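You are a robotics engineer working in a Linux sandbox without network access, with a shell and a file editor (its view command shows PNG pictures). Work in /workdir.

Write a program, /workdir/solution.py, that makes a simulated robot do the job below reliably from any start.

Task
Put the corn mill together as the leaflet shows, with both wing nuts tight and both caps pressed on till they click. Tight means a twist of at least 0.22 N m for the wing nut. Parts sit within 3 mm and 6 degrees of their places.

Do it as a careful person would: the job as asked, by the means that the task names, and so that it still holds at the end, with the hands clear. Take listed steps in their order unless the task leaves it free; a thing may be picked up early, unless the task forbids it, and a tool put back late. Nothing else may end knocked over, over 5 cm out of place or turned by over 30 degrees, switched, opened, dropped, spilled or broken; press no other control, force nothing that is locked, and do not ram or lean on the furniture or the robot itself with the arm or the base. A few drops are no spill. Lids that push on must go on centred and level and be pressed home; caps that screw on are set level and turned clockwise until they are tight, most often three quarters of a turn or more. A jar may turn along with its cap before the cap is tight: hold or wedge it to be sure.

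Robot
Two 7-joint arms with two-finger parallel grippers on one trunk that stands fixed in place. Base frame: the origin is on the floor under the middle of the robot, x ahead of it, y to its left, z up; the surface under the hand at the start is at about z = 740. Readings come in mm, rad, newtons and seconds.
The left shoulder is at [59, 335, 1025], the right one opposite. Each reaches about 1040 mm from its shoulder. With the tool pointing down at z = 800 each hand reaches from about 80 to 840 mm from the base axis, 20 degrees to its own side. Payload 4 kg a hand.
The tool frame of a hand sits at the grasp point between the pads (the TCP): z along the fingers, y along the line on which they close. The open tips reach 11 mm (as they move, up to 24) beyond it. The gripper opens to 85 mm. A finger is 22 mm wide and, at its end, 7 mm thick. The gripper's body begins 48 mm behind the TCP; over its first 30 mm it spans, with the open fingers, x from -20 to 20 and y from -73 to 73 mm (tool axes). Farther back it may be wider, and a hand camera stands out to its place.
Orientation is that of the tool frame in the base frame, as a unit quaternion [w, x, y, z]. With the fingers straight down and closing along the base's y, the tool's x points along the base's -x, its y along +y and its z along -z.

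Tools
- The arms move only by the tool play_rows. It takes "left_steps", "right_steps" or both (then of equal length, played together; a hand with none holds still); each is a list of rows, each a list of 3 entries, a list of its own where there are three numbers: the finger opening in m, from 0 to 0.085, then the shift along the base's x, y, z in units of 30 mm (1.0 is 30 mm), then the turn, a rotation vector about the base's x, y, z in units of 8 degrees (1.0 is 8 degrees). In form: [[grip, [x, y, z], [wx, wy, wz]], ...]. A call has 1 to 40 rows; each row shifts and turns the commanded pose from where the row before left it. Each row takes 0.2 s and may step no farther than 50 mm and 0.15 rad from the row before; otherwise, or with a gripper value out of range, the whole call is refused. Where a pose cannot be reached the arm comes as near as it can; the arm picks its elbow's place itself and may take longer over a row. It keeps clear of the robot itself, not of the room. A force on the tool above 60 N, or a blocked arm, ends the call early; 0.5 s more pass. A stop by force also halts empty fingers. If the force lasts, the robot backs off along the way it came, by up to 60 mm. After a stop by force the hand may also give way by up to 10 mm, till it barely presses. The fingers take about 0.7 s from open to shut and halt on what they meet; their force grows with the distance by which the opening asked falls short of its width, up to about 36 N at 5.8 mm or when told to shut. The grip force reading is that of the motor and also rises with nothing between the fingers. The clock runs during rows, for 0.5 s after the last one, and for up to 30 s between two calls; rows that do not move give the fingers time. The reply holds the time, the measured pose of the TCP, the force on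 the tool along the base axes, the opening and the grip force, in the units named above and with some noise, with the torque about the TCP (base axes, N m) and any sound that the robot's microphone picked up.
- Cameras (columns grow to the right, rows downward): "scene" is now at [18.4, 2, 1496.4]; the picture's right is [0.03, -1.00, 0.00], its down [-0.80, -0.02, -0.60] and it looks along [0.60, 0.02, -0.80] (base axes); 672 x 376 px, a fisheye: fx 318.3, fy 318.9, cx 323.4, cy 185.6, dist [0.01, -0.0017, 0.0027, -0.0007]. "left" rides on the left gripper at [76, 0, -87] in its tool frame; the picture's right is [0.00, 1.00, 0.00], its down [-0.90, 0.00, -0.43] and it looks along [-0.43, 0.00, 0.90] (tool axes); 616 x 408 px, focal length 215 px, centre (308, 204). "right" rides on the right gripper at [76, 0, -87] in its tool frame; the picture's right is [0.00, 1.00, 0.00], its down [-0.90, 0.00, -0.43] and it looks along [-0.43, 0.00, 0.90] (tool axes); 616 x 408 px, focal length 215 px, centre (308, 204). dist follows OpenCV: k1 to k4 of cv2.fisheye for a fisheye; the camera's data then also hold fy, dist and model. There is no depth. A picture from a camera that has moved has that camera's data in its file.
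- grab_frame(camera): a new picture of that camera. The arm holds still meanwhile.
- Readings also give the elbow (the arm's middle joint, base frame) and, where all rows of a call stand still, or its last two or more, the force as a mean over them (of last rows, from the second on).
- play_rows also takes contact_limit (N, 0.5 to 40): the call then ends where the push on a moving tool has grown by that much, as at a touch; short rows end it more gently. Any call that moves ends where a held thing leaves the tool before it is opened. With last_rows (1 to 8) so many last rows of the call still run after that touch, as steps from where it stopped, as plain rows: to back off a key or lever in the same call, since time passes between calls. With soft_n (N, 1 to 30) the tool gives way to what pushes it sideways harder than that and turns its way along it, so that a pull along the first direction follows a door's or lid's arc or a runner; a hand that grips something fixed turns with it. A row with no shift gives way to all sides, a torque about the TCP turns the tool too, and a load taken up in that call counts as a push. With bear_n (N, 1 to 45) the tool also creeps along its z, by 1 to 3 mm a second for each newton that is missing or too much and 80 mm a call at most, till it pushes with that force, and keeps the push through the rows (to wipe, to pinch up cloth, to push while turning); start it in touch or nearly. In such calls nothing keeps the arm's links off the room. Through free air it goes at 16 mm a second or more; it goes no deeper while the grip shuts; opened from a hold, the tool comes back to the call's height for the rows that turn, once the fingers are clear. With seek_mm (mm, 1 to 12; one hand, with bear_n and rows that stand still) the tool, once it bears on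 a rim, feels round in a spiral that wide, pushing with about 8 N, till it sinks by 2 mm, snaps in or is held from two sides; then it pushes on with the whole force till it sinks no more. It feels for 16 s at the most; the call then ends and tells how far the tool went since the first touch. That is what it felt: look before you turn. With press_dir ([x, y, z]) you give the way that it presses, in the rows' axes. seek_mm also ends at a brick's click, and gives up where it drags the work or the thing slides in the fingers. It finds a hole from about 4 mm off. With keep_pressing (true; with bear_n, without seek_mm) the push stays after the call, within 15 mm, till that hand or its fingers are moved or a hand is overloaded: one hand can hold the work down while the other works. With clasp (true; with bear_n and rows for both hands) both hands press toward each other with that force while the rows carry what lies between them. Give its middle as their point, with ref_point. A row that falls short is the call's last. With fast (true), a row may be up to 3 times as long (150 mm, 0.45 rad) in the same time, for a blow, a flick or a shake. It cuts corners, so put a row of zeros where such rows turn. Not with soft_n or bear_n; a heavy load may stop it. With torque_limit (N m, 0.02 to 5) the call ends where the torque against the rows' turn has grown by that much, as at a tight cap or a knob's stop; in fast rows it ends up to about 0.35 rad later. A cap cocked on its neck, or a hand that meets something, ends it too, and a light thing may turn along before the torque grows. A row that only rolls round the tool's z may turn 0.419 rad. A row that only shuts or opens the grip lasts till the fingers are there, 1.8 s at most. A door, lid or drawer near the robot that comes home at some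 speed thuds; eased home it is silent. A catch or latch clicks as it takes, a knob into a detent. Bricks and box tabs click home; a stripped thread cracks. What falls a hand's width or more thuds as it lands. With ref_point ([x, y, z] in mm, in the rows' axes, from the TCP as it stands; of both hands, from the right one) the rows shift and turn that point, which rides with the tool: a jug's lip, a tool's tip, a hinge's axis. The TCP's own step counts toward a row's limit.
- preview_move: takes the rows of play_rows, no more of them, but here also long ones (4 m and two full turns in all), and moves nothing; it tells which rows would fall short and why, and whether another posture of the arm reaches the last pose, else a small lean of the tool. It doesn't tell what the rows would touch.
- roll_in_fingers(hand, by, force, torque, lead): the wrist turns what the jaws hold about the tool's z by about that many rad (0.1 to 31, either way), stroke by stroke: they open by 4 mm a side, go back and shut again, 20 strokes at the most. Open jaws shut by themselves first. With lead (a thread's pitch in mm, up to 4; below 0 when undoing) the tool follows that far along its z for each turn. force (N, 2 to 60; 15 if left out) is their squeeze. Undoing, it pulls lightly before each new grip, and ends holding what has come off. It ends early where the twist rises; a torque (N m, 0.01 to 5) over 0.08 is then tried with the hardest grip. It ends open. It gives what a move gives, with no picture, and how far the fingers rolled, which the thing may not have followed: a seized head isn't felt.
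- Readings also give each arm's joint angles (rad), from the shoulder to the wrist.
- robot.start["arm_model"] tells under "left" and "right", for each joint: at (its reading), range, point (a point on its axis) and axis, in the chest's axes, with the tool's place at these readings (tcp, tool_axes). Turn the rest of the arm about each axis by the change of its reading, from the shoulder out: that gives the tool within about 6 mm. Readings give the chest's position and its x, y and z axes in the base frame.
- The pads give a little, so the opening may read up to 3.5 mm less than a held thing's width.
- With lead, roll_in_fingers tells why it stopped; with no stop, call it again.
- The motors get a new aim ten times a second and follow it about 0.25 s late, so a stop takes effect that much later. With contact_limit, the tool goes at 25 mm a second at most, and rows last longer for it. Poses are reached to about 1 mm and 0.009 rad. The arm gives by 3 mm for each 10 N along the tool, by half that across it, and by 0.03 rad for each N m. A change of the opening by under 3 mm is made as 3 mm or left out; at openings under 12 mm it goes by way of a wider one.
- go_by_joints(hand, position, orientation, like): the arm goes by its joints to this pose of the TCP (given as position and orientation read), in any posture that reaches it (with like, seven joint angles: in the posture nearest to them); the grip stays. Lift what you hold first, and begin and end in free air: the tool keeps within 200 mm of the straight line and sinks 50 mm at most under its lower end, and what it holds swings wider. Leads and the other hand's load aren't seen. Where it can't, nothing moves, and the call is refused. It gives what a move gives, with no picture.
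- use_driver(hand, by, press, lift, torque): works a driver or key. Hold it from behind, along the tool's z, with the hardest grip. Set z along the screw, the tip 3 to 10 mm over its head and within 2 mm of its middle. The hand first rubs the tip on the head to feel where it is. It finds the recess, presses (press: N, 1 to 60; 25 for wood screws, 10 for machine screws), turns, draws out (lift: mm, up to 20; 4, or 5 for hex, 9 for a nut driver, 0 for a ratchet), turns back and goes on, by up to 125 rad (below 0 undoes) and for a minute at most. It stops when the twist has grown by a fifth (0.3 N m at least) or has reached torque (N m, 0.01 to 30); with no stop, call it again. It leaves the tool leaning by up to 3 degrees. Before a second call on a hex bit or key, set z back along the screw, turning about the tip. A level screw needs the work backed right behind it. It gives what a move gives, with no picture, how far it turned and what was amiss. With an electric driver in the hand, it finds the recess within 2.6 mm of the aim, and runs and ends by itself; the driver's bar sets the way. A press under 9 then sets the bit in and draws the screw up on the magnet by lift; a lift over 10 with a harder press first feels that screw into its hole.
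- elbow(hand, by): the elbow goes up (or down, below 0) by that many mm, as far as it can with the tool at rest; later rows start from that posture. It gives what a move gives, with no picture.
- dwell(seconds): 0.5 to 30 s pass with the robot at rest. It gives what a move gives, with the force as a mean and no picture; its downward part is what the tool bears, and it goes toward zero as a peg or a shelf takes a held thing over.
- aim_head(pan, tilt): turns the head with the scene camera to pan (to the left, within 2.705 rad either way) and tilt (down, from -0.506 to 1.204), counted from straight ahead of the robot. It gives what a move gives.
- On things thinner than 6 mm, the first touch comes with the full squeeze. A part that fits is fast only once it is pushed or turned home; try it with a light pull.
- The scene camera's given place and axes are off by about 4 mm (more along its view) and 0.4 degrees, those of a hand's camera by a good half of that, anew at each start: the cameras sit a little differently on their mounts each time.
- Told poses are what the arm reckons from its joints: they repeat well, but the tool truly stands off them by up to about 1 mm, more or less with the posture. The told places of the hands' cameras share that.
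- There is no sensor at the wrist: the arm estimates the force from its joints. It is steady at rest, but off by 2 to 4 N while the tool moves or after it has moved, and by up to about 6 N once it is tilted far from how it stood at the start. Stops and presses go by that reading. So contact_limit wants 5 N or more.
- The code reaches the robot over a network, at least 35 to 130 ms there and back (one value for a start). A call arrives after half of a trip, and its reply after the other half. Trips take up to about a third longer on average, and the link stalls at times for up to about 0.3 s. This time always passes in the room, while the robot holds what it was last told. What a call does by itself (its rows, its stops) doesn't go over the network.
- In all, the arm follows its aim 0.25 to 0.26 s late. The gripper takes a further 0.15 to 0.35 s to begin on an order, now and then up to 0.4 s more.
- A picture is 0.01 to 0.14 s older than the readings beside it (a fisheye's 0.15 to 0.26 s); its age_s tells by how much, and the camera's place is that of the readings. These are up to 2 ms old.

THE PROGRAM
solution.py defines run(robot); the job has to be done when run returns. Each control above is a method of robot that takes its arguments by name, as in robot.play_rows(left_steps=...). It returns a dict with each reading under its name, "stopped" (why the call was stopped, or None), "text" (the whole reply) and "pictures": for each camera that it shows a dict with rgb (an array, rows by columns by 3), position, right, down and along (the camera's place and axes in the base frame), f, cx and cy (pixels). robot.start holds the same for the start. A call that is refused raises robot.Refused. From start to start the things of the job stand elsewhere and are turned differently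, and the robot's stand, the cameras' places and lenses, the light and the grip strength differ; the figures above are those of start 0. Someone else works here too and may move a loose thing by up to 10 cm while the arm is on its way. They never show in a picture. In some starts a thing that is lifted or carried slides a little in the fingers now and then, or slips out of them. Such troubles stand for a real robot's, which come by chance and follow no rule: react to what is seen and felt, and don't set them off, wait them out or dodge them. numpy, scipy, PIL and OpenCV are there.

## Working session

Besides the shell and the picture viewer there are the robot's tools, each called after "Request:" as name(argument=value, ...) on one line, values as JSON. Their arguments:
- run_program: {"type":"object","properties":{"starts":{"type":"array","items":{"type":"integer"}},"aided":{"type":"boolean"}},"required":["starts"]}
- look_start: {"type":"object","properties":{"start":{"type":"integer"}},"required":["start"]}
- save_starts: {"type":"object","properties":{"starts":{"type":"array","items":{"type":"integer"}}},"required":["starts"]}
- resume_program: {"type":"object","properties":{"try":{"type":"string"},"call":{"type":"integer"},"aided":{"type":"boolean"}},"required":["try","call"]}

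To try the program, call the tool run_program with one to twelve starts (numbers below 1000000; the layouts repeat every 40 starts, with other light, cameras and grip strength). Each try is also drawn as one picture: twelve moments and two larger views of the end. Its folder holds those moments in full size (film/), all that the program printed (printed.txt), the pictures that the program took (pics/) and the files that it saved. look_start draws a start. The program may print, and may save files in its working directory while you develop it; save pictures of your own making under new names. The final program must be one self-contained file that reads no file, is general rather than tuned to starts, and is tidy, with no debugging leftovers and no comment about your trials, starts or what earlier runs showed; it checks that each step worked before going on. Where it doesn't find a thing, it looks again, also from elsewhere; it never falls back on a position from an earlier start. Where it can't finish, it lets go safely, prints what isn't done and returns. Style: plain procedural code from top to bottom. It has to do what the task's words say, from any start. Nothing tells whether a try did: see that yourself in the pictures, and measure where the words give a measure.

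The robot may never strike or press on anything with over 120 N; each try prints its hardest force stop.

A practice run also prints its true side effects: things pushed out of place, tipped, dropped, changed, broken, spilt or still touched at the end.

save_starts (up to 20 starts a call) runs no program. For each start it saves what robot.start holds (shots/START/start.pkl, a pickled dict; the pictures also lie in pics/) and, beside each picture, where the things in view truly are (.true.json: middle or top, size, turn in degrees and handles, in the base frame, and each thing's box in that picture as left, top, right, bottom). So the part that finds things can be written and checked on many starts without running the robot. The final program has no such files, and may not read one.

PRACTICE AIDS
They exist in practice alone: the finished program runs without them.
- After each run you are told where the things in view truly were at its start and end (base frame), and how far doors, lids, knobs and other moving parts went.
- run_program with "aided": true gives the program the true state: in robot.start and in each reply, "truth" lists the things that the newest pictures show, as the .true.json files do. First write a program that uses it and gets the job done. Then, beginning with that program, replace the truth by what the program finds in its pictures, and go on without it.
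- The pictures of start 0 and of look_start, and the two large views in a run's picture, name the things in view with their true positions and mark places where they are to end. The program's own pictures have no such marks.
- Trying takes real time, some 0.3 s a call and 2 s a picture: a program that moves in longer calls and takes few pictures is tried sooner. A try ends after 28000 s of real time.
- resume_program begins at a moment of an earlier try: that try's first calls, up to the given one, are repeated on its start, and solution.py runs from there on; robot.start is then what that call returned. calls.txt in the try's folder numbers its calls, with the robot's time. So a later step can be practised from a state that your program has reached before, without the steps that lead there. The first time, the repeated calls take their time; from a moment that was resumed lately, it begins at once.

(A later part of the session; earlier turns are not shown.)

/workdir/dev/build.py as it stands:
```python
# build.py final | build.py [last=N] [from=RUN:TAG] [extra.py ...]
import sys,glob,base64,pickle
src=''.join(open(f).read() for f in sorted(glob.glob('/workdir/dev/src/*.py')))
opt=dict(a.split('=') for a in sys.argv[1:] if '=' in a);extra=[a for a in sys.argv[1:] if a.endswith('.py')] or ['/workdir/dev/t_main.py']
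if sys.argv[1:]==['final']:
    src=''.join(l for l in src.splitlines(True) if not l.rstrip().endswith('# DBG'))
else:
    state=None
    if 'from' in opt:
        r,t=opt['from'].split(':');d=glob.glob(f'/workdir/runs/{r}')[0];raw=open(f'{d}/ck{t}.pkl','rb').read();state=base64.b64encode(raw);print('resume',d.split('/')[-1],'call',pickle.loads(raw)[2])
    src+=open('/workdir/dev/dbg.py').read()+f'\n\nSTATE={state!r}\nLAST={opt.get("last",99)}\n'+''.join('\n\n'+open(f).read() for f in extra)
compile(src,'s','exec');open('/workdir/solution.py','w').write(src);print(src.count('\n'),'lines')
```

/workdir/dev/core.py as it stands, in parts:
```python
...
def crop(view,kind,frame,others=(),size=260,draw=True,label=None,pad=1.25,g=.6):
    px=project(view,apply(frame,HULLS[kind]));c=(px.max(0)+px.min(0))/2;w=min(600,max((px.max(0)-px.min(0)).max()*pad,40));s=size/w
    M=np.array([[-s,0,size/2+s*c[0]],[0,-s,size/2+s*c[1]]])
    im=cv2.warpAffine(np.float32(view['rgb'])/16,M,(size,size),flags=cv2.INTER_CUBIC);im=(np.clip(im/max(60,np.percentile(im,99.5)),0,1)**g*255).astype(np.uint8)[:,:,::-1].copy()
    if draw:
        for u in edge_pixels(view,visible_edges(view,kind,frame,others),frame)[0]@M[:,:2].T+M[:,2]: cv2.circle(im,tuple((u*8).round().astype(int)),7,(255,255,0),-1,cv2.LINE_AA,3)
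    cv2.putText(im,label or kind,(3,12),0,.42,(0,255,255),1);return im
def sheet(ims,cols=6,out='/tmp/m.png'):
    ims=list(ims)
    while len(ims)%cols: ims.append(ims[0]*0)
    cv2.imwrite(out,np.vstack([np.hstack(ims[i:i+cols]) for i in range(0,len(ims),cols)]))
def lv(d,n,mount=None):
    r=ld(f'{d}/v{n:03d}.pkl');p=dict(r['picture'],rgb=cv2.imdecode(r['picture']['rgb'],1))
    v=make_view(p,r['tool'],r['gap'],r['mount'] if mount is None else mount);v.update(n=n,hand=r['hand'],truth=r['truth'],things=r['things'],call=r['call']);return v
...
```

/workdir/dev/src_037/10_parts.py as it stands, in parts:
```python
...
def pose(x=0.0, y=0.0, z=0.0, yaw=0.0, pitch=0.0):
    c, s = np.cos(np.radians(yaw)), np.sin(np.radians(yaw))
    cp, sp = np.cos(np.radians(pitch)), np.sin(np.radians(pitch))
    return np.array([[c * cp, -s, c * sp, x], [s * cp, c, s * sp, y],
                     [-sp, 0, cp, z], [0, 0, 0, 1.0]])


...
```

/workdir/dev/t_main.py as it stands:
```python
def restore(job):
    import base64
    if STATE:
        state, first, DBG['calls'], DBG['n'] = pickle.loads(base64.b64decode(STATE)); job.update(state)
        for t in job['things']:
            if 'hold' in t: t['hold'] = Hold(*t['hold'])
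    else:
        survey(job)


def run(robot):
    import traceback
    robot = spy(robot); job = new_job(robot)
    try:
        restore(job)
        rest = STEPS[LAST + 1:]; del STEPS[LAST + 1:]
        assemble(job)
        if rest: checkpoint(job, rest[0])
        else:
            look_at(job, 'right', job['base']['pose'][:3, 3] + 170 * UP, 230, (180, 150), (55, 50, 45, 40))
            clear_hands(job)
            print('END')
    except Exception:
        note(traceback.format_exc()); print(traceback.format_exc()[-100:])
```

```bash
cd /workdir/dev; export OMP_NUM_THREADS=1; python3 build.py from=035_start84:11_2 last=12; W=200 ./st 035_start90 14 60
```

```text
resume 035_start84 call 354
2857 lines
== step 14 wing nut call 591 t 1353
   plan wing nut inf None None
   plan wing nut inf None None
   plan wing nut inf None None
   plan wing nut inf None None
   plan wing nut 14.69 (right 37 90 20 0 57) <444.7 212.0 753.5 yaw 90.0 tilt 25.0>
   sight wing nut [186] 0.78 [0.37] <636.1 -310.0 748.3 yaw 75.1 tilt 91.8> [-0.09 0.14 0.2 ]
   sight wing nut [186, 187] 0.81 [0.39 0.39] <635.8 -309.9 748.6 yaw 74.8 tilt 93.2> [-0.24 0.1 0.32]
   missed wing nut 16.6 [0.15 0.71 1.86] 188
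   plan wing nut inf None None
   plan wing nut inf None None
   plan wing nut inf None None
   plan wing nut inf None None
   plan wing nut 24.6 (right 37 90 20 -1.6 57) <444.7 212.0 753.5 yaw 90.0 tilt 25.0>
   sight wing nut [189] 0.49 [0.23] <631.5 -318.8 748.6 yaw 82.0 tilt 93.2> [-4.33 -8.9 0.02]
   sight wing nut [189, 190] 0.67 [0.28 0.36] <631.5 -321.6 748.4 yaw 88.1 tilt 92.1> [ 0.05 -2.82 -0.16]
   plan wing nut inf None None
   plan wing nut inf None None
   plan wing nut inf None None
   plan wing nut inf None None
   plan wing nut 22.24 (right 37 90 20 -1 57) <444.7 212.0 753.5 yaw 90.0 tilt 25.0>
   sight wing nut [191] 0.6 [0.29] <631.5 -322.3 748.5 yaw 92.2 tilt 92.7> [-0.05 -0.67 0.08]
   sight wing nut [191, 192] 0.67 [0.28 0.36] <631.6 -322.1 748.3 yaw 90.6 tilt 92.1> [ 0.13 0.2 -0.2 ]
   missed wing nut 11.2 [ 1.32 -0.03 1.11] 193
   seek wing nut [ 641.51 -321.97 750. ] [194, 195, 196] (0.7465 <631.6 -318.3 748.6 yaw 121.5 tilt 92.2>)
      closer [197, 198, 199] 0.8198 <631.3 -317.9 748.3 yaw 119.7 tilt 91.5> 0.8198 <631.3 -317.9 748.3 yaw 119.7 tilt 91.5>
   seek wing nut [ 567.9 -325.25 750. ] [200, 201, 202] (0.7701 <631.4 -318.1 747.9 yaw 122.0 tilt 87.3>)
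      on guide 0.0424 <555.1 -38.0 931.3 yaw -86.8>
   seek wing nut [ 589.76 -136.51 750. ] [203, 204, 205] (0.9834 <520.2 -230.8 764.7 yaw -95.8 tilt 77.6>) (0.6591 <631.0 -317.7 748.5 yaw 119.1 tilt 91.9>)
      closer [206, 207, 208] 0.7939 <509.1 -227.9 750.0 yaw 89.7> 0.2331 <519.0 -230.4 758.5 yaw 86.2 tilt 106.9>
RESULT wing nut good [360. 112. -2.] tilt 90 views 15
   plan wing nut inf None None
   plan wing nut inf None None
   plan wing nut inf None None
   plan wing nut inf None None
   plan wing nut inf None None
   plan wing nut inf None None
   plan wing nut inf None None
   plan wing nut inf None None
   plan wing nut inf None None
   plan wing nut inf None None
   plan wing nut inf None None
   plan wing nut inf None None
   plan wing nut inf None None
   plan wing nut inf None None
   plan wing nut inf None None
   plan wing nut inf None None
   shove wing nut -0.5887 right <613.1 -305.8 767.4 yaw 165.0 tilt 180.0> [ 0.97 -0.26 -0. ]
    #655 1535 r cont=9 [ 613. -305.9 773.8] yaw -15.1 F [-1.2 -2.3 0.9] Tz 0.08 gap 0 | STOP12: force
TROUBLE no hand can bring the wing nut to its place 209
== step 14 wing nut call 657 t 1537
   seek wing nut [ 639.91 -313.01 750. ] [210, 211, 212] (0.7237 <631.6 -318.4 748.8 yaw 121.4 tilt 92.8>)
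      closer [213, 214, 215] 0.7762 <631.3 -318.0 748.3 yaw 119.6 tilt 91.9> 0.7762 <631.3 -318.0 748.3 yaw 119.6 tilt 91.9>
RESULT wing nut good [360. 112. -2.] tilt 90 views 6
   plan wing nut inf None None
   plan wing nut inf None None
   plan wing nut inf None None
   plan wing nut inf None None
   plan wing nut inf None None
   plan wing nut inf None None
```

Request:
resume_program(try="035_start84", call=354, aided=true)

```text
start 84: the program ran to its end; ended at 4425 s after 1762 calls; force stops 0; side effects: none; picture: runs/038_start84/film.png
truly, at the start (base frame, mm): corn mill base middle [463.0, 149.0, 832.0], turned -87.0 degrees; masa pan middle [477.0, 553.0, 768.0], turned -90.0 degrees; furrowed bed stone middle [467.0, 337.0, 769.0], turned 88.0 degrees; bronze bush middle [349.0, 228.0, 760.0], turned -87.0 degrees; bronze bush middle [351.0, 178.0, 760.0], turned -87.0 degrees; steel spindle middle [522.0, -18.0, 822.0], turned -87.0 degrees; runner stone middle [247.0, 471.0, 769.0], turned -169.0 degrees; feed worm middle [354.0, 123.0, 765.0], turned -87.0 degrees; corn hopper middle [291.0, 331.0, 780.0], turned 60.0 degrees; spacer tube middle [525.0, -78.0, 811.0], turned -87.0 degrees; spacer tube middle [528.0, -133.0, 811.0], turned -87.0 degrees; bridge bar middle [294.0, 120.0, 762.0], turned -87.0 degrees; washer middle [303.0, -60.0, 758.0], turned -87.0 degrees; washer middle [306.0, -109.0, 758.0], turned -87.0 degrees; crank arm middle [446.0, -105.0, 788.0], turned -87.0 degrees; wooden crank grip middle [591.0, -180.0, 762.0], turned -48.0 degrees
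truly, at the end (base frame, mm): corn mill base middle [458.0, 155.0, 832.0], turned -87.0 degrees; masa pan middle [459.0, 154.0, 784.0], turned -120.0 degrees; furrowed bed stone middle [458.0, 155.0, 793.0], turned 1.0 degrees; bronze bush middle [458.0, 155.0, 896.0], turned -90.0 degrees; runner stone middle [458.0, 155.0, 817.0], turned -176.0 degrees; feed worm middle [459.0, 155.0, 852.0], turned -71.0 degrees; corn hopper middle [459.0, 154.0, 852.0], turned 59.0 degrees; spacer tube middle [454.0, 253.0, 827.0], turned -74.0 degrees; spacer tube middle [464.0, 57.0, 827.0], turned -11.0 degrees; bridge bar middle [458.0, 155.0, 893.0], turned -87.0 degrees; washer middle [306.0, -117.0, 751.0], turned 122.0 degrees; crank arm middle [442.0, -100.0, 788.0], turned -87.0 degrees; wing nut middle [520.0, -233.0, 760.0], turned 9.0 degrees; wing nut middle [445.0, -218.0, 760.0], turned -138.0 degrees; black spindle cap middle [303.0, 142.0, 758.0], turned 108.0 degrees; cream drying board middle [398.0, 151.0, 753.0], turned -87.0 degrees
Trying again: the washer could not be picked up.
Trying again: the washer could not be picked up.
Trying again: no hand can bring the washer to its place.
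Trying again: no hand can bring the washer to its place.
Trying again: no hand can bring the washer to its place.
ng the {thing['kind']} to its place")
<run_path>.Trouble: no hand can bring the washer to its place
```

```bash
cd /workdir/dev; ./lg 038_start84 | cut -c1-200 | head -90
```

```text
== step 11 washer call 354 t 0
   seek washer [335.1 -2.1 750. ] [121, 122, 123] (0.8934 <321.5 -29.1 750.0>)
      closer [124, 125, 126] 1.14 <321.3 -29.3 750.0> 1.14 <321.3 -29.3 750.0 yaw 0.0 tilt 0.0>
   plan washer 7.656 (left 16 182.9 0 0 36) <458.7 246.9 898.5 yaw -12.2>
   slide 4.754 [253.69 -20.84 750. ] (left 92.89 0) (left 92.89 0)
    #373 861.6 l like=[-1.006, 0.20290987318099615, 0.0, 1.445, 0.157, 1.492, 1.534] posi=[240.1, 695.8, 1100.3] orie=[-0.001, 0.966, -0.26, -0.001] [ 240.6 695.8 1099.8] yaw 149.9 F [0.7 0.1 1. ] Tz 
    #377 872.8 l bear=6 keep=True [320.9 -29.6 775.2] yaw 92.9 F [1.6 1.1 6.2] Tz 0.04 gap 0 | 
    #378 876 l bear=6 [257.3 -20.3 775.2] yaw 92.9 F [3.1 1. 6.2] Tz -0.01 gap 0 | 
   seek washer [257.68 -20.64 750. ] [127, 128, 129] (1.378 <264.4 -21.8 750.0>)
      closer [130, 131, 132] 1.058 <264.3 -21.9 750.0> 1.058 <264.3 -21.9 750.0 yaw 0.0 tilt 0.0>
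   plan washer 7.656 (left 16 182.9 0 0 36) <458.7 246.9 898.5 yaw -12.2>
   slide 2.389 [253.69 -20.84 750. ] (left 137.9 0) (left 92.89 0)
    #402 935.1 l bear=5 keep=True [252.5 -22.7 770.5] yaw 92.8 F [-0.9 0. 5. ] Tz 0.07 gap 49.9 | 
    #403 936.9 l bear=5 keep=True [253.8 -23.5 773. ] yaw 92.9 F [2.7 0.5 5.4] Tz 0.03 gap 32.4 | 
    #404 938.7 l bear=5 keep=True [253.6 -23.6 774.2] yaw 92.9 F [ 0.8 -1.5 5.4] Tz 0 gap 24.6 | 
    #405 940.5 l bear=5 keep=True [253.1 -22.9 774.7] yaw 92.9 F [ 1.2 -0.1 6.3] Tz 0.09 gap 19.5 | 
    #406 941.8 l bear=5 keep=True [253.5 -23.1 774.8] yaw 93.0 F [2.7 0. 5.5] Tz 0.08 gap 15.6 | 
    #407 943.3 l bear=5 keep=True [253.6 -23.2 775.3] yaw 93.0 F [1.8 1. 5.6] Tz 0.08 gap 11.7 | 
   clamped 0 133
   seek washer [264.25 -21.87 750. ] [134, 135, 136] (1.16 <253.2 -22.1 750.0>)
      closer [137, 138, 139] 1.061 <253.0 -21.8 750.0> 1.061 <253.0 -21.8 750.0 yaw 0.0 tilt 0.0>
   plan washer 7.656 (left 16 182.9 0 0 36) <458.7 246.9 898.5 yaw -12.2>
   slide 2.03 [253.69 -20.84 750. ] (left 137.9 0) (left 92.89 0)
    #432 1002 l bear=5 keep=True [252.4 -21.6 770.7] yaw 92.9 F [1.3 0. 4.6] Tz 0.09 gap 50.3 | 
    #433 1004 l bear=5 keep=True [252.7 -21.5 773. ] yaw 92.9 F [ 2.7 -0.2 4.9] Tz 0.03 gap 32.8 | 
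    #434 1005 l bear=5 keep=True [253.5 -21.5 773.5] yaw 92.9 F [ 3.4 -0.1 5.4] Tz -0.02 gap 24.2 | 
    #435 1007 l bear=5 keep=True [253. -21.6 773.7] yaw 92.9 F [2.7 0.2 4.5] Tz 0.1 gap 20.3 | 
    #436 1009 l bear=5 keep=True [252.9 -21.7 773.9] yaw 93.0 F [2.1 0.1 6.4] Tz 0.08 gap 16.4 | 
    #437 1011 l bear=5 keep=True [252.8 -21.5 773.9] yaw 93.0 F [1.3 0.1 6.7] Tz 0.09 gap 12.5 | 
   clamped 0 140
   seek washer [253.03 -21.79 750. ] [141, 142, 143] (1.089 <244.7 -23.3 740.0>)
      closer [144, 145, 146] 1.077 <244.7 -23.3 740.0> 1.077 <244.7 -23.3 740.0 yaw 0.0 tilt 0.0>
   plan washer 7.656 (left 16 182.9 0 0 36) <458.7 246.9 898.5 yaw -12.2>
   plan washer 9.809 (right 16 2.891 -12 -1.1 36) <303.2 -59.9 757.0>
   sight washer [147] 0.92 [0.53] <245.2 -22.9 740.0> [0.53 0.38 0. ]
      askew washer 0.7919 0.7916 0.06613 <245.2 -22.9 740.0 yaw 0.0 tilt 0.3>
   sight washer [147, 148] 0.79 [0.53 0.38] <245.2 -22.9 740.0> [0.02 0.02 0. ]
    #467 1075 r bear=9 keep=True [242.1 -22.9 765.4] yaw 3.0 F [ 1. -1.1 9.7] Tz 0.18 gap 24.2 | 
    #468 1078 r bear=9 keep=True [242.8 -22.3 765.8] yaw 3.1 F [0.1 0. 8.9] Tz 0.28 gap 14.8 | 
    #469 1079 r bear=9 keep=True [242.8 -22.3 765.8] yaw 3.1 F [0.1 0. 9. ] Tz 0.26 gap 14.8 | 
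   nip 149 -0.1087 0.6631 <239.3 -28.2 740.0> 0
   plan washer 7.656 (left 16 182.9 0 0 36) <458.7 246.9 898.5 yaw -12.2>
   plan washer 13.41 (right 16 182.9 13 1.1 36) <303.2 -59.9 757.0>
   sight washer [150] 0.61 [0.35] <243.6 -22.2 740.0> [-1.64 0.73 0. ]
      askew washer 0.5446 0.5616 0.9929 <244.1 -22.5 740.5 yaw -0.1 tilt 3.5>
   sight washer [150, 151] 0.54 [0.33 0.3 ] <243.8 -22.4 740.0> [ 0.23 -0.2 0. ]
   seek washer [243.56 -22.19 750. ] [152, 153, 154] (1.143 <244.6 -23.0 740.0>)
      closer [155, 156, 157] 1.127 <244.4 -23.0 740.0> 1.127 <244.4 -23.0 740.0 yaw 0.0 tilt 0.0>
   plan washer 7.656 (left 16 182.9 0 0 36) <458.7 246.9 898.5 yaw -12.2>
   plan washer 12.65 (right 16 182.9 13 1.1 36) <303.2 -59.9 757.0>
   sight washer [158] 0.59 [0.34] <243.9 -22.5 740.0> [-0.43 0.51 0. ]
      askew washer 0.5226 0.5533 0.9405 <244.3 -22.7 740.4 yaw -0.1 tilt 4.0>
   sight washer [158, 159] 0.52 [0.32 0.29] <244.1 -22.7 740.0> [ 0.19 -0.2 0. ]
    #503 1139 r bear=9 keep=True [241.9 -23. 765.6] yaw -177.0 F [-0.5 -0.5 8.7] Tz 0.16 gap 24.6 | 
    #504 1142 r bear=9 keep=True [242.1 -21.3 765.6] yaw -177.1 F [ 0.8 -0.9 10.3] Tz 0.08 gap 17.9 | 
    #505 1144 r bear=9 keep=True [242.3 -22.4 765.8] yaw -177.1 F [ 0.9 -0.9 8.3] Tz -0.09 gap 14.4 | 
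   nip 160 1.09 0.4249 <235.0 -29.5 740.0> 3.2
   load 161 slide -7.5 gain 0.09 
   plan washer 7.34 (right 16 2.891 -10 0 36) <458.7 246.9 898.5 yaw -132.2>
   plan washer 7.656 (left 16 182.9 0 0 36) <458.7 246.9 898.5 yaw -12.2>
   sight washer [162] 0.39 [0.23] <295.0 -60.1 757.0> [-8.21 -0.16 0. ]
      askew washer 0.3902 0.4222 0.8709 <294.2 -60.2 756.4 yaw 0.0 tilt 2.3>
   sight washer [162, 163] 0.39 [0.22 0.23] <293.5 -60.2 757.0> [-1.5 -0.05 0. ]
   seek washer [295.02 -60.11 750. ] [164, 165, 166] (1.187 <303.8 -77.1 750.0>)
      closer [167, 168, 169] 1.312 <303.7 -77.3 750.0> 1.312 <303.7 -77.3 750.0 yaw 0.0 tilt 0.0>
   plan washer 7.656 (left 16 182.9 0 0 36) <458.7 246.9 898.5 yaw -12.2>
   slide 10.27 [256.47 -75.88 750. ] (left 2.891 0) (right -87.11 10)
    #541 1221 l bear=6 keep=True [303.6 -77.7 775.3] yaw 3.2 F [0.4 1.7 7.2] Tz 0 gap 0 | 
    #542 1224 l bear=6 [261.5 -76.6 775.3] yaw 3.1 F [3.6 0.2 8. ] Tz -0.1 gap 0 | 
   seek washer [260.46 -75.68 750. ] [170, 171, 172] (1.35 <270.3 -76.8 750.0>)
      closer [173, 174, 175] 1.239 <270.4 -76.7 750.0> 1.239 <270.4 -76.7 750.0 yaw 0.0 tilt 0.0>
   plan washer 7.656 (left 16 182.9 0 0 36) <458.7 246.9 898.5 yaw -12.2>
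   slide 4.663 [254.38 -34.6 750. ] (left 92.89 0) (left 92.89 10)
    #565 1282 l bear=6 keep=True [270.3 -76.3 775.3] yaw 92.9 F [-0.1 0.6 5.5] Tz 0.11 gap 0 | 
    #566 1284 l bear=6 [259.2 -35.6 775.2] yaw 92.9 F [ 0.6 -0.3 4.9] Tz 0.03 gap 0 | 
   seek washer [258.38 -34.4 750. ] [176, 177, 178] (1.205 <260.6 -40.5 750.0>)
      closer [179, 180, 181] 1.102 <260.5 -40.5 750.0> 1.102 <260.5 -40.5 750.0 yaw 0.0 tilt 0.0>
   plan washer 7.656 (left 16 182.9 0 0 36) <458.7 246.9 898.5 yaw -12.2>
   slide 2.463 [254.38 -34.6 750. ] (left 137.9 0) (left 92.89 10)
    #589 1342 l bear=5 keep=True [253.4 -33.6 772.1] yaw 92.6 F [ 0.1 -0.3 5.7] Tz 0.06 gap 50.3 | 
    #590 1343 l bear=5 keep=True [255.2 -34.4 774.3] yaw 92.8 F [ 2.2 -0.4 4.7] Tz -0.12 gap 32.8 | 
    #591 1345 l bear=5 keep=True [254.1 -34. 775.2] yaw 92.8 F [ 0.7 -0.5 5.3] Tz -0.06 gap 24.2 | 
    #592 1346 l bear=5 keep=True [254.4 -33.9 775.3] yaw 92.8 F [ 0.6 -1.1 5.4] Tz -0.06 gap 19.9 | 
    #593 1348 l bear=5 keep=True [254.4 -34.1 775.5] yaw 92.9 F [ 0.9 -1.7 4.5] Tz -0.1 gap 16.4 | 
    #594 1350 l bear=5 keep=True [252.1 -34.2 775.5] yaw 92.6 F [ 0.6 -1.6 1.2] Tz 0.05 gap 12.5 | STOP4: the held thing left the tool
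   clamped 0 182
   seek washer [260.51 -40.54 750. ] [183, 184, 185] (0.9603 <241.9 -43.7 740.0>)
      closer [186, 187, 188] 1.036 <242.1 -43.9 740.0> 1.036 <242.1 -43.9 740.0 yaw 0.0 tilt 0.0>
   plan washer 7.656 (left 16 182.9 0 0 36) <458.7 246.9 898.5 yaw -12.2>
   plan washer 8.418 (right 16 182.9 13 1.1 36) <303.2 -59.9 757.0>
```

```bash
cd /workdir/dev; cat core.py
```

```text
import glob,os,sys,pickle,time
for f in sorted(glob.glob('/workdir/dev/src/*.py')): exec(compile(open(f).read(),f,'exec'))
np.set_printoptions(precision=2,suppress=True,linewidth=160)
NAMES={'corn mill base':'base','masa pan':'pan','furrowed bed stone':'bed stone','bronze bush':'bush','steel spindle':'spindle','runner stone':'runner stone','feed worm':'worm','corn hopper':'hopper','spacer tube':'tube','bridge bar':'bridge','washer':'washer','crank arm':'crank','wooden crank grip':'grip','wing nut':'wing nut','black spindle cap':'black cap','blue grip cap':'blue cap'}
def true_things(ts):
    out={}
    for t in ts:
        k=NAMES.get(t['name'],t['name']);f=pose(*t['centre'][:2],t['foot_top_z'][0],t['yaw'])
        if k=='crank': f=f@pose(-(HULLS[k][:,0].max()+HULLS[k][:,0].min())/2)
        out.setdefault((k,tuple(t['centre'])),(k,f))
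    return list(out.values())
def ld(f): return pickle.load(open(f,'rb'))
def crop(view,kind,frame,others=(),size=260,draw=True,label=None,pad=1.25,g=.6):
    px=project(view,apply(frame,HULLS[kind]));c=(px.max(0)+px.min(0))/2;w=min(600,max((px.max(0)-px.min(0)).max()*pad,40));s=size/w
    M=np.array([[-s,0,size/2+s*c[0]],[0,-s,size/2+s*c[1]]])
    im=cv2.warpAffine(np.float32(view['rgb'])/16,M,(size,size),flags=cv2.INTER_CUBIC);im=(np.clip(im/max(60,np.percentile(im,99.5)),0,1)**g*255).astype(np.uint8)[:,:,::-1].copy()
    if draw:
        for u in edge_pixels(view,visible_edges(view,kind,frame,others),frame)[0]@M[:,:2].T+M[:,2]: cv2.circle(im,tuple((u*8).round().astype(int)),7,(255,255,0),-1,cv2.LINE_AA,3)
    cv2.putText(im,label or kind,(3,12),0,.42,(0,255,255),1);return im
def sheet(ims,cols=6,out='/tmp/m.png'):
    ims=list(ims)
    while len(ims)%cols: ims.append(ims[0]*0)
    cv2.imwrite(out,np.vstack([np.hstack(ims[i:i+cols]) for i in range(0,len(ims),cols)]))
def lv(d,n,mount=None):
    r=ld(f'{d}/v{n:03d}.pkl');p=dict(r['picture'],rgb=cv2.imdecode(r['picture']['rgb'],1))
    v=make_view(p,r['tool'],r['gap'],r['mount'] if mount is None else mount);v.update(n=n,hand=r['hand'],truth=r['truth'],things=r['things'],call=r['call']);return v
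def rundir(s): return sorted(glob.glob(f'/workdir/runs/*_start{s}'))[-1]
import json
def start_truth(s): return true_things(sum([json.load(open(f))['things'] for f in glob.glob(f'/workdir/shots/{s}/pics/*.true.json')],[]))
def start_views(s):
    d=ld(f'/workdir/shots/{s}/start.pkl');return [make_view(d['pictures']['scene'])]+[make_view(d['pictures'][h],tool_now({'reply':d},h)) for h in SIDES]
L=[]
def tilt_of(f): return np.degrees(np.arccos(np.clip(f[2,2],-1,1)))
def note(*a): L.append(a)
```

```bash
cd /workdir/dev; ./lg 037_start84 | cut -c1-200 | head -50; cat src_037/65_washer.py 2>/dev/null | head -100; cat t_x.py
```

```text
   slide 4.76 [253.69 -20.84 750. ] (left 92.89 0) (left 92.89 0)
    #357 826.9 l like=[-1.005, 0.20306421451617107, 0.0, 1.445, 0.155, 1.492, 1.536] posi=[240.1, 695.8, 1100.2] orie=[-0.001, 0.966, -0.26, -0.001] [ 240.2 695.3 1099.9] yaw 149.9 F [ 1.1 -0.2 2.8] T
    #361 838 l bear=6 keep=True [321.4 -28.5 775.1] yaw 93.1 F [ 0.3 -0.6 6. ] Tz 0.01 gap 0 | 
    #362 841.2 l bear=6 [259.7 -19.5 775.2] yaw 93.1 F [ 3.1 -0.3 5.9] Tz -0.02 gap 0 | 
TRUE 121 ([ 159. -206. 1.] 180) tips [ 157. -212.4 29. ]
   slid to <259.7 -20.5 750.0> 121
TRUE 122 ([ 159. -206. 1.] 180) tips [ 158.4 -219.1 -2. ]
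   at edge 122
    #368 848.5 l bear=5 keep=True [252.1 -20.9 771.9] yaw 92.6 F [ 0.9 -0.4 4.9] Tz 0.06 gap 42.5 | 
    #369 850.3 l bear=5 keep=True [253.1 -21. 773.3] yaw 92.6 F [ 1.2 -0.8 6. ] Tz -0.03 gap 30.4 | 
    #370 852.1 l bear=5 keep=True [252.8 -20.6 773.6] yaw 92.8 F [2.1 2.3 6.1] Tz -0.01 gap 23.8 | 
    #371 853.5 l bear=5 keep=True [252.7 -20.9 773.8] yaw 92.8 F [1.7 1.4 5.2] Tz 0.05 gap 19.9 | 
    #372 854.9 l bear=5 keep=True [253.1 -20.7 773.9] yaw 92.8 F [1.7 0.1 5.4] Tz 0 gap 16 | 
    #373 857.3 l bear=5 keep=True [251.7 -20.8 773.9] yaw 92.8 F [-0.5 1.1 5.7] Tz 0.02 gap 12.9 | 
TRUE 123 ([ 158. -220. -3.] 117) tips [ 158.3 -219.4 -0.1]
   tipped 123
TRUE 124 ([ 159. -219. 37.] 95) tips [ 158. -218.8 41.4]
   clamped 1.6 124
TRUE 125 ([ 91. -171. 14.] 94) tips [ 89.8 -169.9 19.1]
   on rail 125
TRUE 126 ([ 91. -171. 14.] 90) tips [ 89.5 -170.3 57.5]
   toppled 126


# ---------------------------------------------------------------- getting a flat washer up

def tips_on(point, yaw, lean):
    """The pose that has the low edge of the shut finger tips on a point."""
    return tool_pose(point, yaw, lean) @ pose(x=-11 * np.sign(lean), z=-tip_reach(0))


def easiest_touch(job, thing, points, hands, yaws, leans, gap):
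    """The cost, hand, yaw and lean with which the finger tips get to all the points most easily."""
    cloud, best = surroundings(job, thing, points[len(points) // 2], points[0][2] + 1), (np.inf, None, 0, 0)
    for hand, lean, yaw in itertools.product(hands, leans, yaws):
        cost = 0.0
        for point in points:
            if cost < best[0]:
                cost = max(cost, abs(lean) / 15 + pose_cost(job, hand, tips_on(point, yaw, lean), 40, [gap], cloud))
        best = cheapest([best, (cost, hand, yaw, lean)])
    return best


def plan_sliding(job, thing):
    """The cost, and a point of the mat's edge with its normal, for sliding a washer there; the touches for that."""
    place, best = thing['pose'][:3, 3] * [1, 1, 0] + MAT * UP, (np.inf, None, None, None, None)
    points, normals = contour(SHAPES['mat'][0], 0, 14, 70)
    edges, hands = zip(apply(job['mat'], points), normals @ job['mat'][:3, :3].T), hands_in_turn(job)
    for point, outward in sorted(edges, key=lambda edge: length(edge[0] - place)):
        cost, along = length(point - place) / 25, np.degrees(np.arctan2(outward[0], -outward[1]))
        if cost < min(best[0] - 1, 13):
            way = np.linspace(place, point - 6 * outward, int(2 * cost) + 2)
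            sliding = easiest_touch(job, thing, way, hands, along + np.arange(0, 360, 45), (0, 25, -25), 2)
            taking = easiest_touch(job, thing, [point], hands, (along, along + 180), (0, 10, -10), 50)
            best = cheapest([best, (cost + sliding[0] + taking[0], point, outward, sliding[1:], taking[1:])])
    return best


def touch_down(job, point, hand, yaw, lean, gap):
    use_hand(job, hand)
    if not travel(job, hand, tips_on(point + 25 * UP, yaw, lean), gap):
        raise Trouble('the hand does not get to the washer')
    descend(job, hand, tips_on(point, yaw, lean))


def drag(job, thing, way, hand, yaw, lean):
    """Draws a washer along under the shut finger tips, and sees where it has got to."""
    touch_down(job, middle_of('washer', thing['pose']), hand, yaw, lean, 0.0)
    bear(job, hand, 6, keep_pressing=True)
    path = [shifted(job['aims'][hand], way * share) for share in np.linspace(0, 1, int(length(way) / 5) + 2)]
    bear(job, hand, 6, rows_along(path, 0.0))
    rise(job, hand, 30, 6)
    thing['pose'] = shifted(thing['pose'], way)
    lose_sight(thing)
    seek_again(job, thing)


def take_at_edge(job, point, outward, hand, yaw, lean):
    """One finger tips the washer over the mat's edge and the other meets its face there; tells if they have it."""
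    touch_down(job, point + outward - 1.5 * UP, hand, yaw, lean, 50)
    for gap in (50, 32, 24, 20, 16, 12):
        bear(job, hand, 5, still_rows(gap, 4), keep_pressing=True)
    rise(job, hand, 2.5)
    set_grip(job, hand, 0.0)
    rise(job, hand, 40, 6)
    note('   clamped', gap_now(job, hand), photograph(job, hand)['n'])  # DBG
    return gap_now(job, hand) > 0.7


def topple_on_rail(job, thing, hand, lean):
    """Stands the washer that hangs from the finger tips on a rail, and pushes it over along that."""
    _, spot, yaw = cheapest([(easiest_touch(job, thing, [spot + 11 * UP], [hand], [yaw], [lean], 40)[0]
                              + length(spot - thing['pose'][:3, 3]) / 100, spot, yaw)
                             for spot in free_spots(job, 'washer') for yaw in yaw_of(job['mat']) + np.array([0, 180])])
    along = pose(yaw=yaw)[:3, 1]
    touch_down(job, spot + 11 * UP - 8 * along, hand, yaw, lean, 0.0)
    set_grip(job, hand, 16)
    move(job, hand, shifted(job['aims'][hand], 13 * along), 1.5)
    rise(job, hand, 40)
    thing['pose'] = pose(*spot)
    note('   toppled', photograph(job, hand)['n'])  # DBG


def raise_washer(job, thing):
    """Takes a washer that lies flat on the mat a stage on its way to the edge and a rail; tells if there is a way."""
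    cost, point, outward, sliding, taking = plan_sliding(job, thing)
    note('   slide', cost, point, sliding, taking)  # DBG
    if cost == np.inf or not free_spots(job, 'washer'):
        return False
    way = (point - thing['pose'][:3, 3]) * [1, 1, 0]
    if way @ outward > 13 or length(way) > 20:
        way -= 4 * outward
        drag(job, thing, way * min(1, 70 / length(way)), *sliding)
        return True
    hand, _, lean = taking
    if take_at_edge(job, point - way + (way @ outward) * outward, outward, *taking):
        topple_on_rail(job, thing, hand, lean)
    lose_sight(thing)
    return True
plain_photo = photograph
def photograph(job, hand):
    v = plain_photo(job, hand)
    t = min((t for t in DBG['last']['truth'] if t['name'] == 'washer'), key=lambda t: length(np.array(t['centre']) - apply(v['tool'], 24 * UP)), default=None)
    DBG['w'] = t
    note('TRUE', v['n'], t and (apply(inverse(job['mat']), t['centre']).round(), t['tilt']), 'tips', apply(inverse(job['mat']) @ v['tool'], 24 * UP).round(1))
    return v


def run(robot):
    robot = spy(robot); job = new_job(robot); restore(job)
    thing = [t for t in things_of(job, 'washer') if t['pose'] is None][0]
    thing['pose'] = pose(321.5, -29, MAT)
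    slide_and_raise(job, thing)
```

```bash
cd /workdir/dev; ./lg 038_start84 | grep -E "clamped|nip|slide|toppled|TROUBLE|closer|shove" | cut -c1-140 | sed -E 's/closer \[[0-9, ]+\] [0-9.]+ <[^>]*>/  ->/' | sed -n 18,100p
```

```text
        -> 1.102 <260.5 -40.5 750.0 yaw 0.0 tilt 0.0>
   slide 2.463 [254.38 -34.6 750. ] (left 137.9 0) (left 92.89 10)
   clamped 0 182
        -> 1.036 <242.1 -43.9 740.0 yaw 0.0 tilt 0.0>
   nip 191 0.3138 0.9473 <241.5 -48.5 740.0> 0
   nip 194 -0.12 0.912 <242.1 -48.6 740.0> 0.1
   nip 195 -0.08561 1.021 <242.3 -48.1 740.0> 0
   nip 196 -0.09198 0.8777 <241.7 -48.4 740.0> 0.1
   nip 197 -0.09752 0.8707 <241.5 -48.0 740.0> 0.1
        -> 1.063 <240.8 -48.5 740.0 yaw 0.0 tilt 0.0>
   nip 206 0.3065 0.9919 <240.3 -50.6 740.0> 0.1
   nip 207 0.1765 1.067 <239.6 -50.0 740.0> 0.1
   nip 208 0.1326 1.084 <238.6 -50.7 740.0> 0.1
   nip 209 0.3146 1.177 <238.2 -51.1 740.0> 0
        -> 1.049 <238.2 -51.0 740.0 yaw 0.0 tilt 0.0>
TROUBLE the washer could not be picked up 219
   nip 222 0.02369 0.8799 <238.6 -50.6 740.0> 0.1
   nip 223 0.1569 1.025 <237.6 -50.6 740.0> 0.1
   nip 224 0.1695 0.9303 <235.1 -50.2 740.0> 0.1
   nip 225 0.2151 0.9347 <233.7 -49.7 740.0> 0
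   nip 228 0.231 0.7421 <232.3 -52.5 740.0> 0.1
   nip 229 0.1712 0.7688 <232.7 -52.9 740.0> 0
   nip 230 0.1094 0.8458 <232.8 -53.2 740.0> 0.1
   nip 231 0.105 0.7419 <232.7 -53.6 740.0> 0.1
        -> 1.001 <232.1 -53.7 740.0 yaw 0.0 tilt 0.0>
        -> 0.297 <271.5 -107.2 769.2 yaw 46.1 tilt 27.7>
        -> 0.2236 <345.8 114.5 750.0 yaw 0.0 tilt 0.0>
   nip 255 0.06888 0.6863 <231.3 -52.5 740.0> 0.1
   nip 256 0.04091 0.8384 <230.3 -51.6 740.0> 0
   nip 257 -0.1148 0.9798 <230.5 -50.8 740.0> 0.1
   nip 258 0.1259 1.018 <230.4 -49.5 740.0> 0.1
   nip 261 0.1005 0.8686 <231.3 -50.3 740.0> 0.1
   nip 262 0.07613 0.8496 <230.2 -49.7 740.0> 0
   nip 263 0.05406 0.8319 <229.0 -49.3 740.0> 0.1
   nip 264 -0.01034 0.9072 <228.7 -48.9 740.0> 0.1
        -> 1.025 <227.8 -49.1 740.0 yaw 0.0 tilt 0.0>
        -> 0.262 <346.3 114.3 750.0 yaw 0.0 tilt 0.0>
        -> 0.3069 <271.5 -107.1 769.3 yaw 46.7 tilt 26.0>
        -> 0.2199 <586.4 -211.8 740.0 yaw 0.0 tilt 0.0>
        -> 0.334 <489.6 88.9 769.9 yaw 1.3 tilt 27.3>
        -> 0.5143 <546.4 -192.1 763.2 yaw -101.1 tilt 6.8>
   nip 309 0.004077 1.072 <228.0 -47.6 740.0> 0
   nip 310 -0.1206 0.9492 <225.9 -46.3 740.0> 0
   nip 311 0.004957 1.035 <225.5 -45.8 740.0> 0.1
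   nip 312 0.04175 1.039 <225.4 -45.9 740.0> 0
   nip 315 -0.03201 1.011 <224.1 -45.5 740.0> 0.1
   nip 316 0.00166 1.21 <223.3 -44.2 740.0> 0
   nip 317 -0.0323 1.001 <223.1 -43.9 740.0> 0.1
   nip 318 -0.06458 1.095 <221.6 -42.9 740.0> 0.1
        -> 1.063 <220.9 -44.9 740.0 yaw 0.0 tilt 0.0>
        -> 0.2707 <346.0 114.5 750.0 yaw 0.0 tilt 0.0>
        -> 0.4321 <272.6 -105.3 768.4 yaw 162.6 tilt 26.6>
        -> 0.4711 <669.2 86.3 742.5 yaw -88.7 tilt 27.5>
        -> 0.6179 <521.9 -20.4 771.7 yaw -74.6 tilt 10.3>
        -> 0.4855 <546.5 -192.0 762.7 yaw -152.4 tilt 0.8>
   nip 362 0.1223 0.6563 <522.4 -20.6 771.7 yaw -74.6 tilt 10.3> 0.1
   nip 363 0.07497 0.6571 <524.6 -22.6 771.7 yaw -74.6 tilt 10.3> 0.1
   nip 364 0.1104 0.6044 <523.0 -21.6 771.7 yaw -74.6 tilt 10.3> 0.1
   nip 365 0.1251 0.6557 <523.5 -22.5 771.7 yaw -74.6 tilt 10.3> 0.1
   nip 368 0.1218 0.4234 <524.3 -21.5 771.7 yaw -74.6 tilt 10.3> 43.9
        -> 0.6767 <517.5 -14.4 771.5 yaw -141.9 tilt 7.3>
        -> 0.3536 <653.6 68.0 744.1 yaw -127.8 tilt 36.2>
        -> 0.2093 <602.4 -201.4 740.0 yaw 0.0 tilt 0.0>
        -> 0.4051 <501.4 64.5 775.2 yaw 86.9 tilt 26.3>
        -> 0.5116 <269.1 -98.6 767.7 yaw -158.1 tilt 7.9>
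        -> 1.1 <220.9 -45.1 740.0 yaw 0.0 tilt 0.0>
   nip 400 0.04656 1.188 <219.2 -45.4 740.0> 0
   nip 401 0.0107 1.228 <218.0 -40.9 740.0> 0
   nip 402 0.006518 1.088 <217.5 -40.0 740.0> 0.1
   nip 403 0.0008459 1.119 <216.3 -39.4 740.0> 0
   nip 406 0.01134 0.9338 <215.9 -40.2 740.0> 0
   nip 407 0.08449 0.961 <216.1 -40.4 740.0> 0
   nip 408 0.07749 0.9843 <215.7 -40.4 740.0> 0
   nip 409 0.1106 0.9479 <215.7 -41.1 740.0> 0
        -> 1.168 <215.4 -40.8 740.0 yaw 0.0 tilt 0.0>
   nip 418 0.1468 0.974 <215.9 -42.0 740.0> 0
   nip 419 0.1076 0.8953 <216.2 -42.8 740.0> 0
   nip 420 0.1352 1.013 <215.9 -43.7 740.0> 0.1
   nip 421 0.161 1.049 <216.4 -44.1 740.0> 0.1
   nip 424 0.2858 0.2871 <220.3 -47.3 740.0> 3.7
        -> 0.5549 <268.4 -100.0 767.6 yaw 155.3 tilt 15.7>
        -> 0.09067 <468.2 297.8 753.9 yaw -45.2 tilt 29.7>
        -> 1.051 <387.5 -246.3 760.3 yaw 69.4 tilt 2.5>
```

```bash
cd /workdir/dev; cat > /tmp/a.py <<'E'
exec(open('/workdir/dev/core.py').read())
ims=[]
for d,ns in (('037_start84',(122,123,124,125,126)),('038_start84',(133,140,149,160,161,162,182))):
  for n in ns:
    v=lv('/workdir/runs/'+d,n)
    ims.append(crop(v,'bush',v['tool']@pose(z=15),draw=False,size=300,pad=3,label=d[:3]+' '+str(n)))
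    print(d,n,[(np.round(t['centre']),t['tilt']) for t in v['truth'] if t['name']=='washer'],v['tool'][:3,3],v['gap'])
sheet(ims,4)
E
python3 /tmp/a.py; grep -n "washer\|RAILS\|'mat'" src/10_parts.py | head -30; grep -n "def tip_reach" -A22 src/*.py | cut -d- -f3- | head -60
```

```text
037_start84 122 [(array([265., -21., 751.]), 180), (array([ 306., -109.,  758.]), 0)] [252.1 -20.8 772. ] 42.5
037_start84 123 [(array([251., -21., 747.]), 117), (array([ 306., -109.,  758.]), 0)] [251.7 -20.8 773.9] 12.9
037_start84 124 [(array([252., -21., 787.]), 95), (array([ 306., -109.,  758.]), 0)] [252.3 -20.5 815.4] 1.6
037_start84 125 [(array([297.,  49., 764.]), 94), (array([ 306., -109.,  758.]), 0)] [297.8  50.2 793.1] 1.6
037_start84 126 [(array([297.,  49., 764.]), 90), (array([ 306., -109.,  758.]), 0)] [297.3  50.5 831.5] 12.9
038_start84 133 [(array([253., -21., 751.]), 180), (array([ 306., -109.,  758.]), 0)] [252.9 -22.2 816.4] 0.0
038_start84 140 [] [252.  -21.5 815. ] 0.0
038_start84 149 [] [242.3 -23.2 797.6] 14.8
038_start84 160 [(array([243., -22., 774.]), 179), (array([ 306., -109.,  758.]), 0)] [241.3 -23.  799.3] 14.4
038_start84 161 [(array([304., -77., 751.]), 180), (array([ 306., -109.,  758.]), 0)] [301.7 -59.7 822.4] 13.3
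038_start84 162 [(array([304., -77., 751.]), 180), (array([ 306., -109.,  758.]), 0)] [298.9  15.6 858.2] 35.9
038_start84 182 [] [252.9 -34.6 818.5] 0.0
119:RAILS = [(-50, -170, 8, 44, 7), (90, -170, 8, 44, 7), (200, -170, 8, 30, 7), (250, -170, 8, 30, 7)]
121:FIXTURES = [*RAILS, (-85, -110, 7, 7, 9), (-35, -110, 7, 7, 9), (20, -110, 7, 7, 10), SOCKET,
142:    'washer': [rod(8, 0, 1.6), hole(rod(4.3, -1, 3))],
149:    'mat': [block(868, 315, TABLE - MAT, 0, y=-60)],
src/10_parts.py:282:def tip_reach(gap):
    """How far the finger tips reach beyond the TCP; they swing on 57 mm links."""
    return 24 - 57 + np.sqrt(57 ** 2 - (gap / 2 - 6) ** 2)


def hand_boxes(gap):
    """Boxes (x0, y0, z0, x1, y1, z1) round half of the hand and its camera, the finger tip first."""
    tip, inner = tip_reach(gap), gap / 2
    return np.array([
        (-11, inner, tip - 38, 11, inner + 7, tip),
        (-11, inner, tip - 45, 11, inner + 15, tip - 16),
        (-19, inner, -48, 19, inner + 32, tip - 38),
        (-19, min(inner, inner / 2 + 4), -48, 19, min(inner + 48, 73), tip - 50),
        (-20, -73, -78, 20, 73, -48),
        (-38, -73, -105, 38, 73, -78),
        (-46, -46, -250, 46, 46, -105),
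        (-65, -65, -380, 65, 65, -250),
        (61, -15, -118, 99, 15, -82),
        (0, -48, -185, 75, 48, -140)])


def hand_distance(points, gap):
    """About how far points of the tool frame are from the hand."""
```

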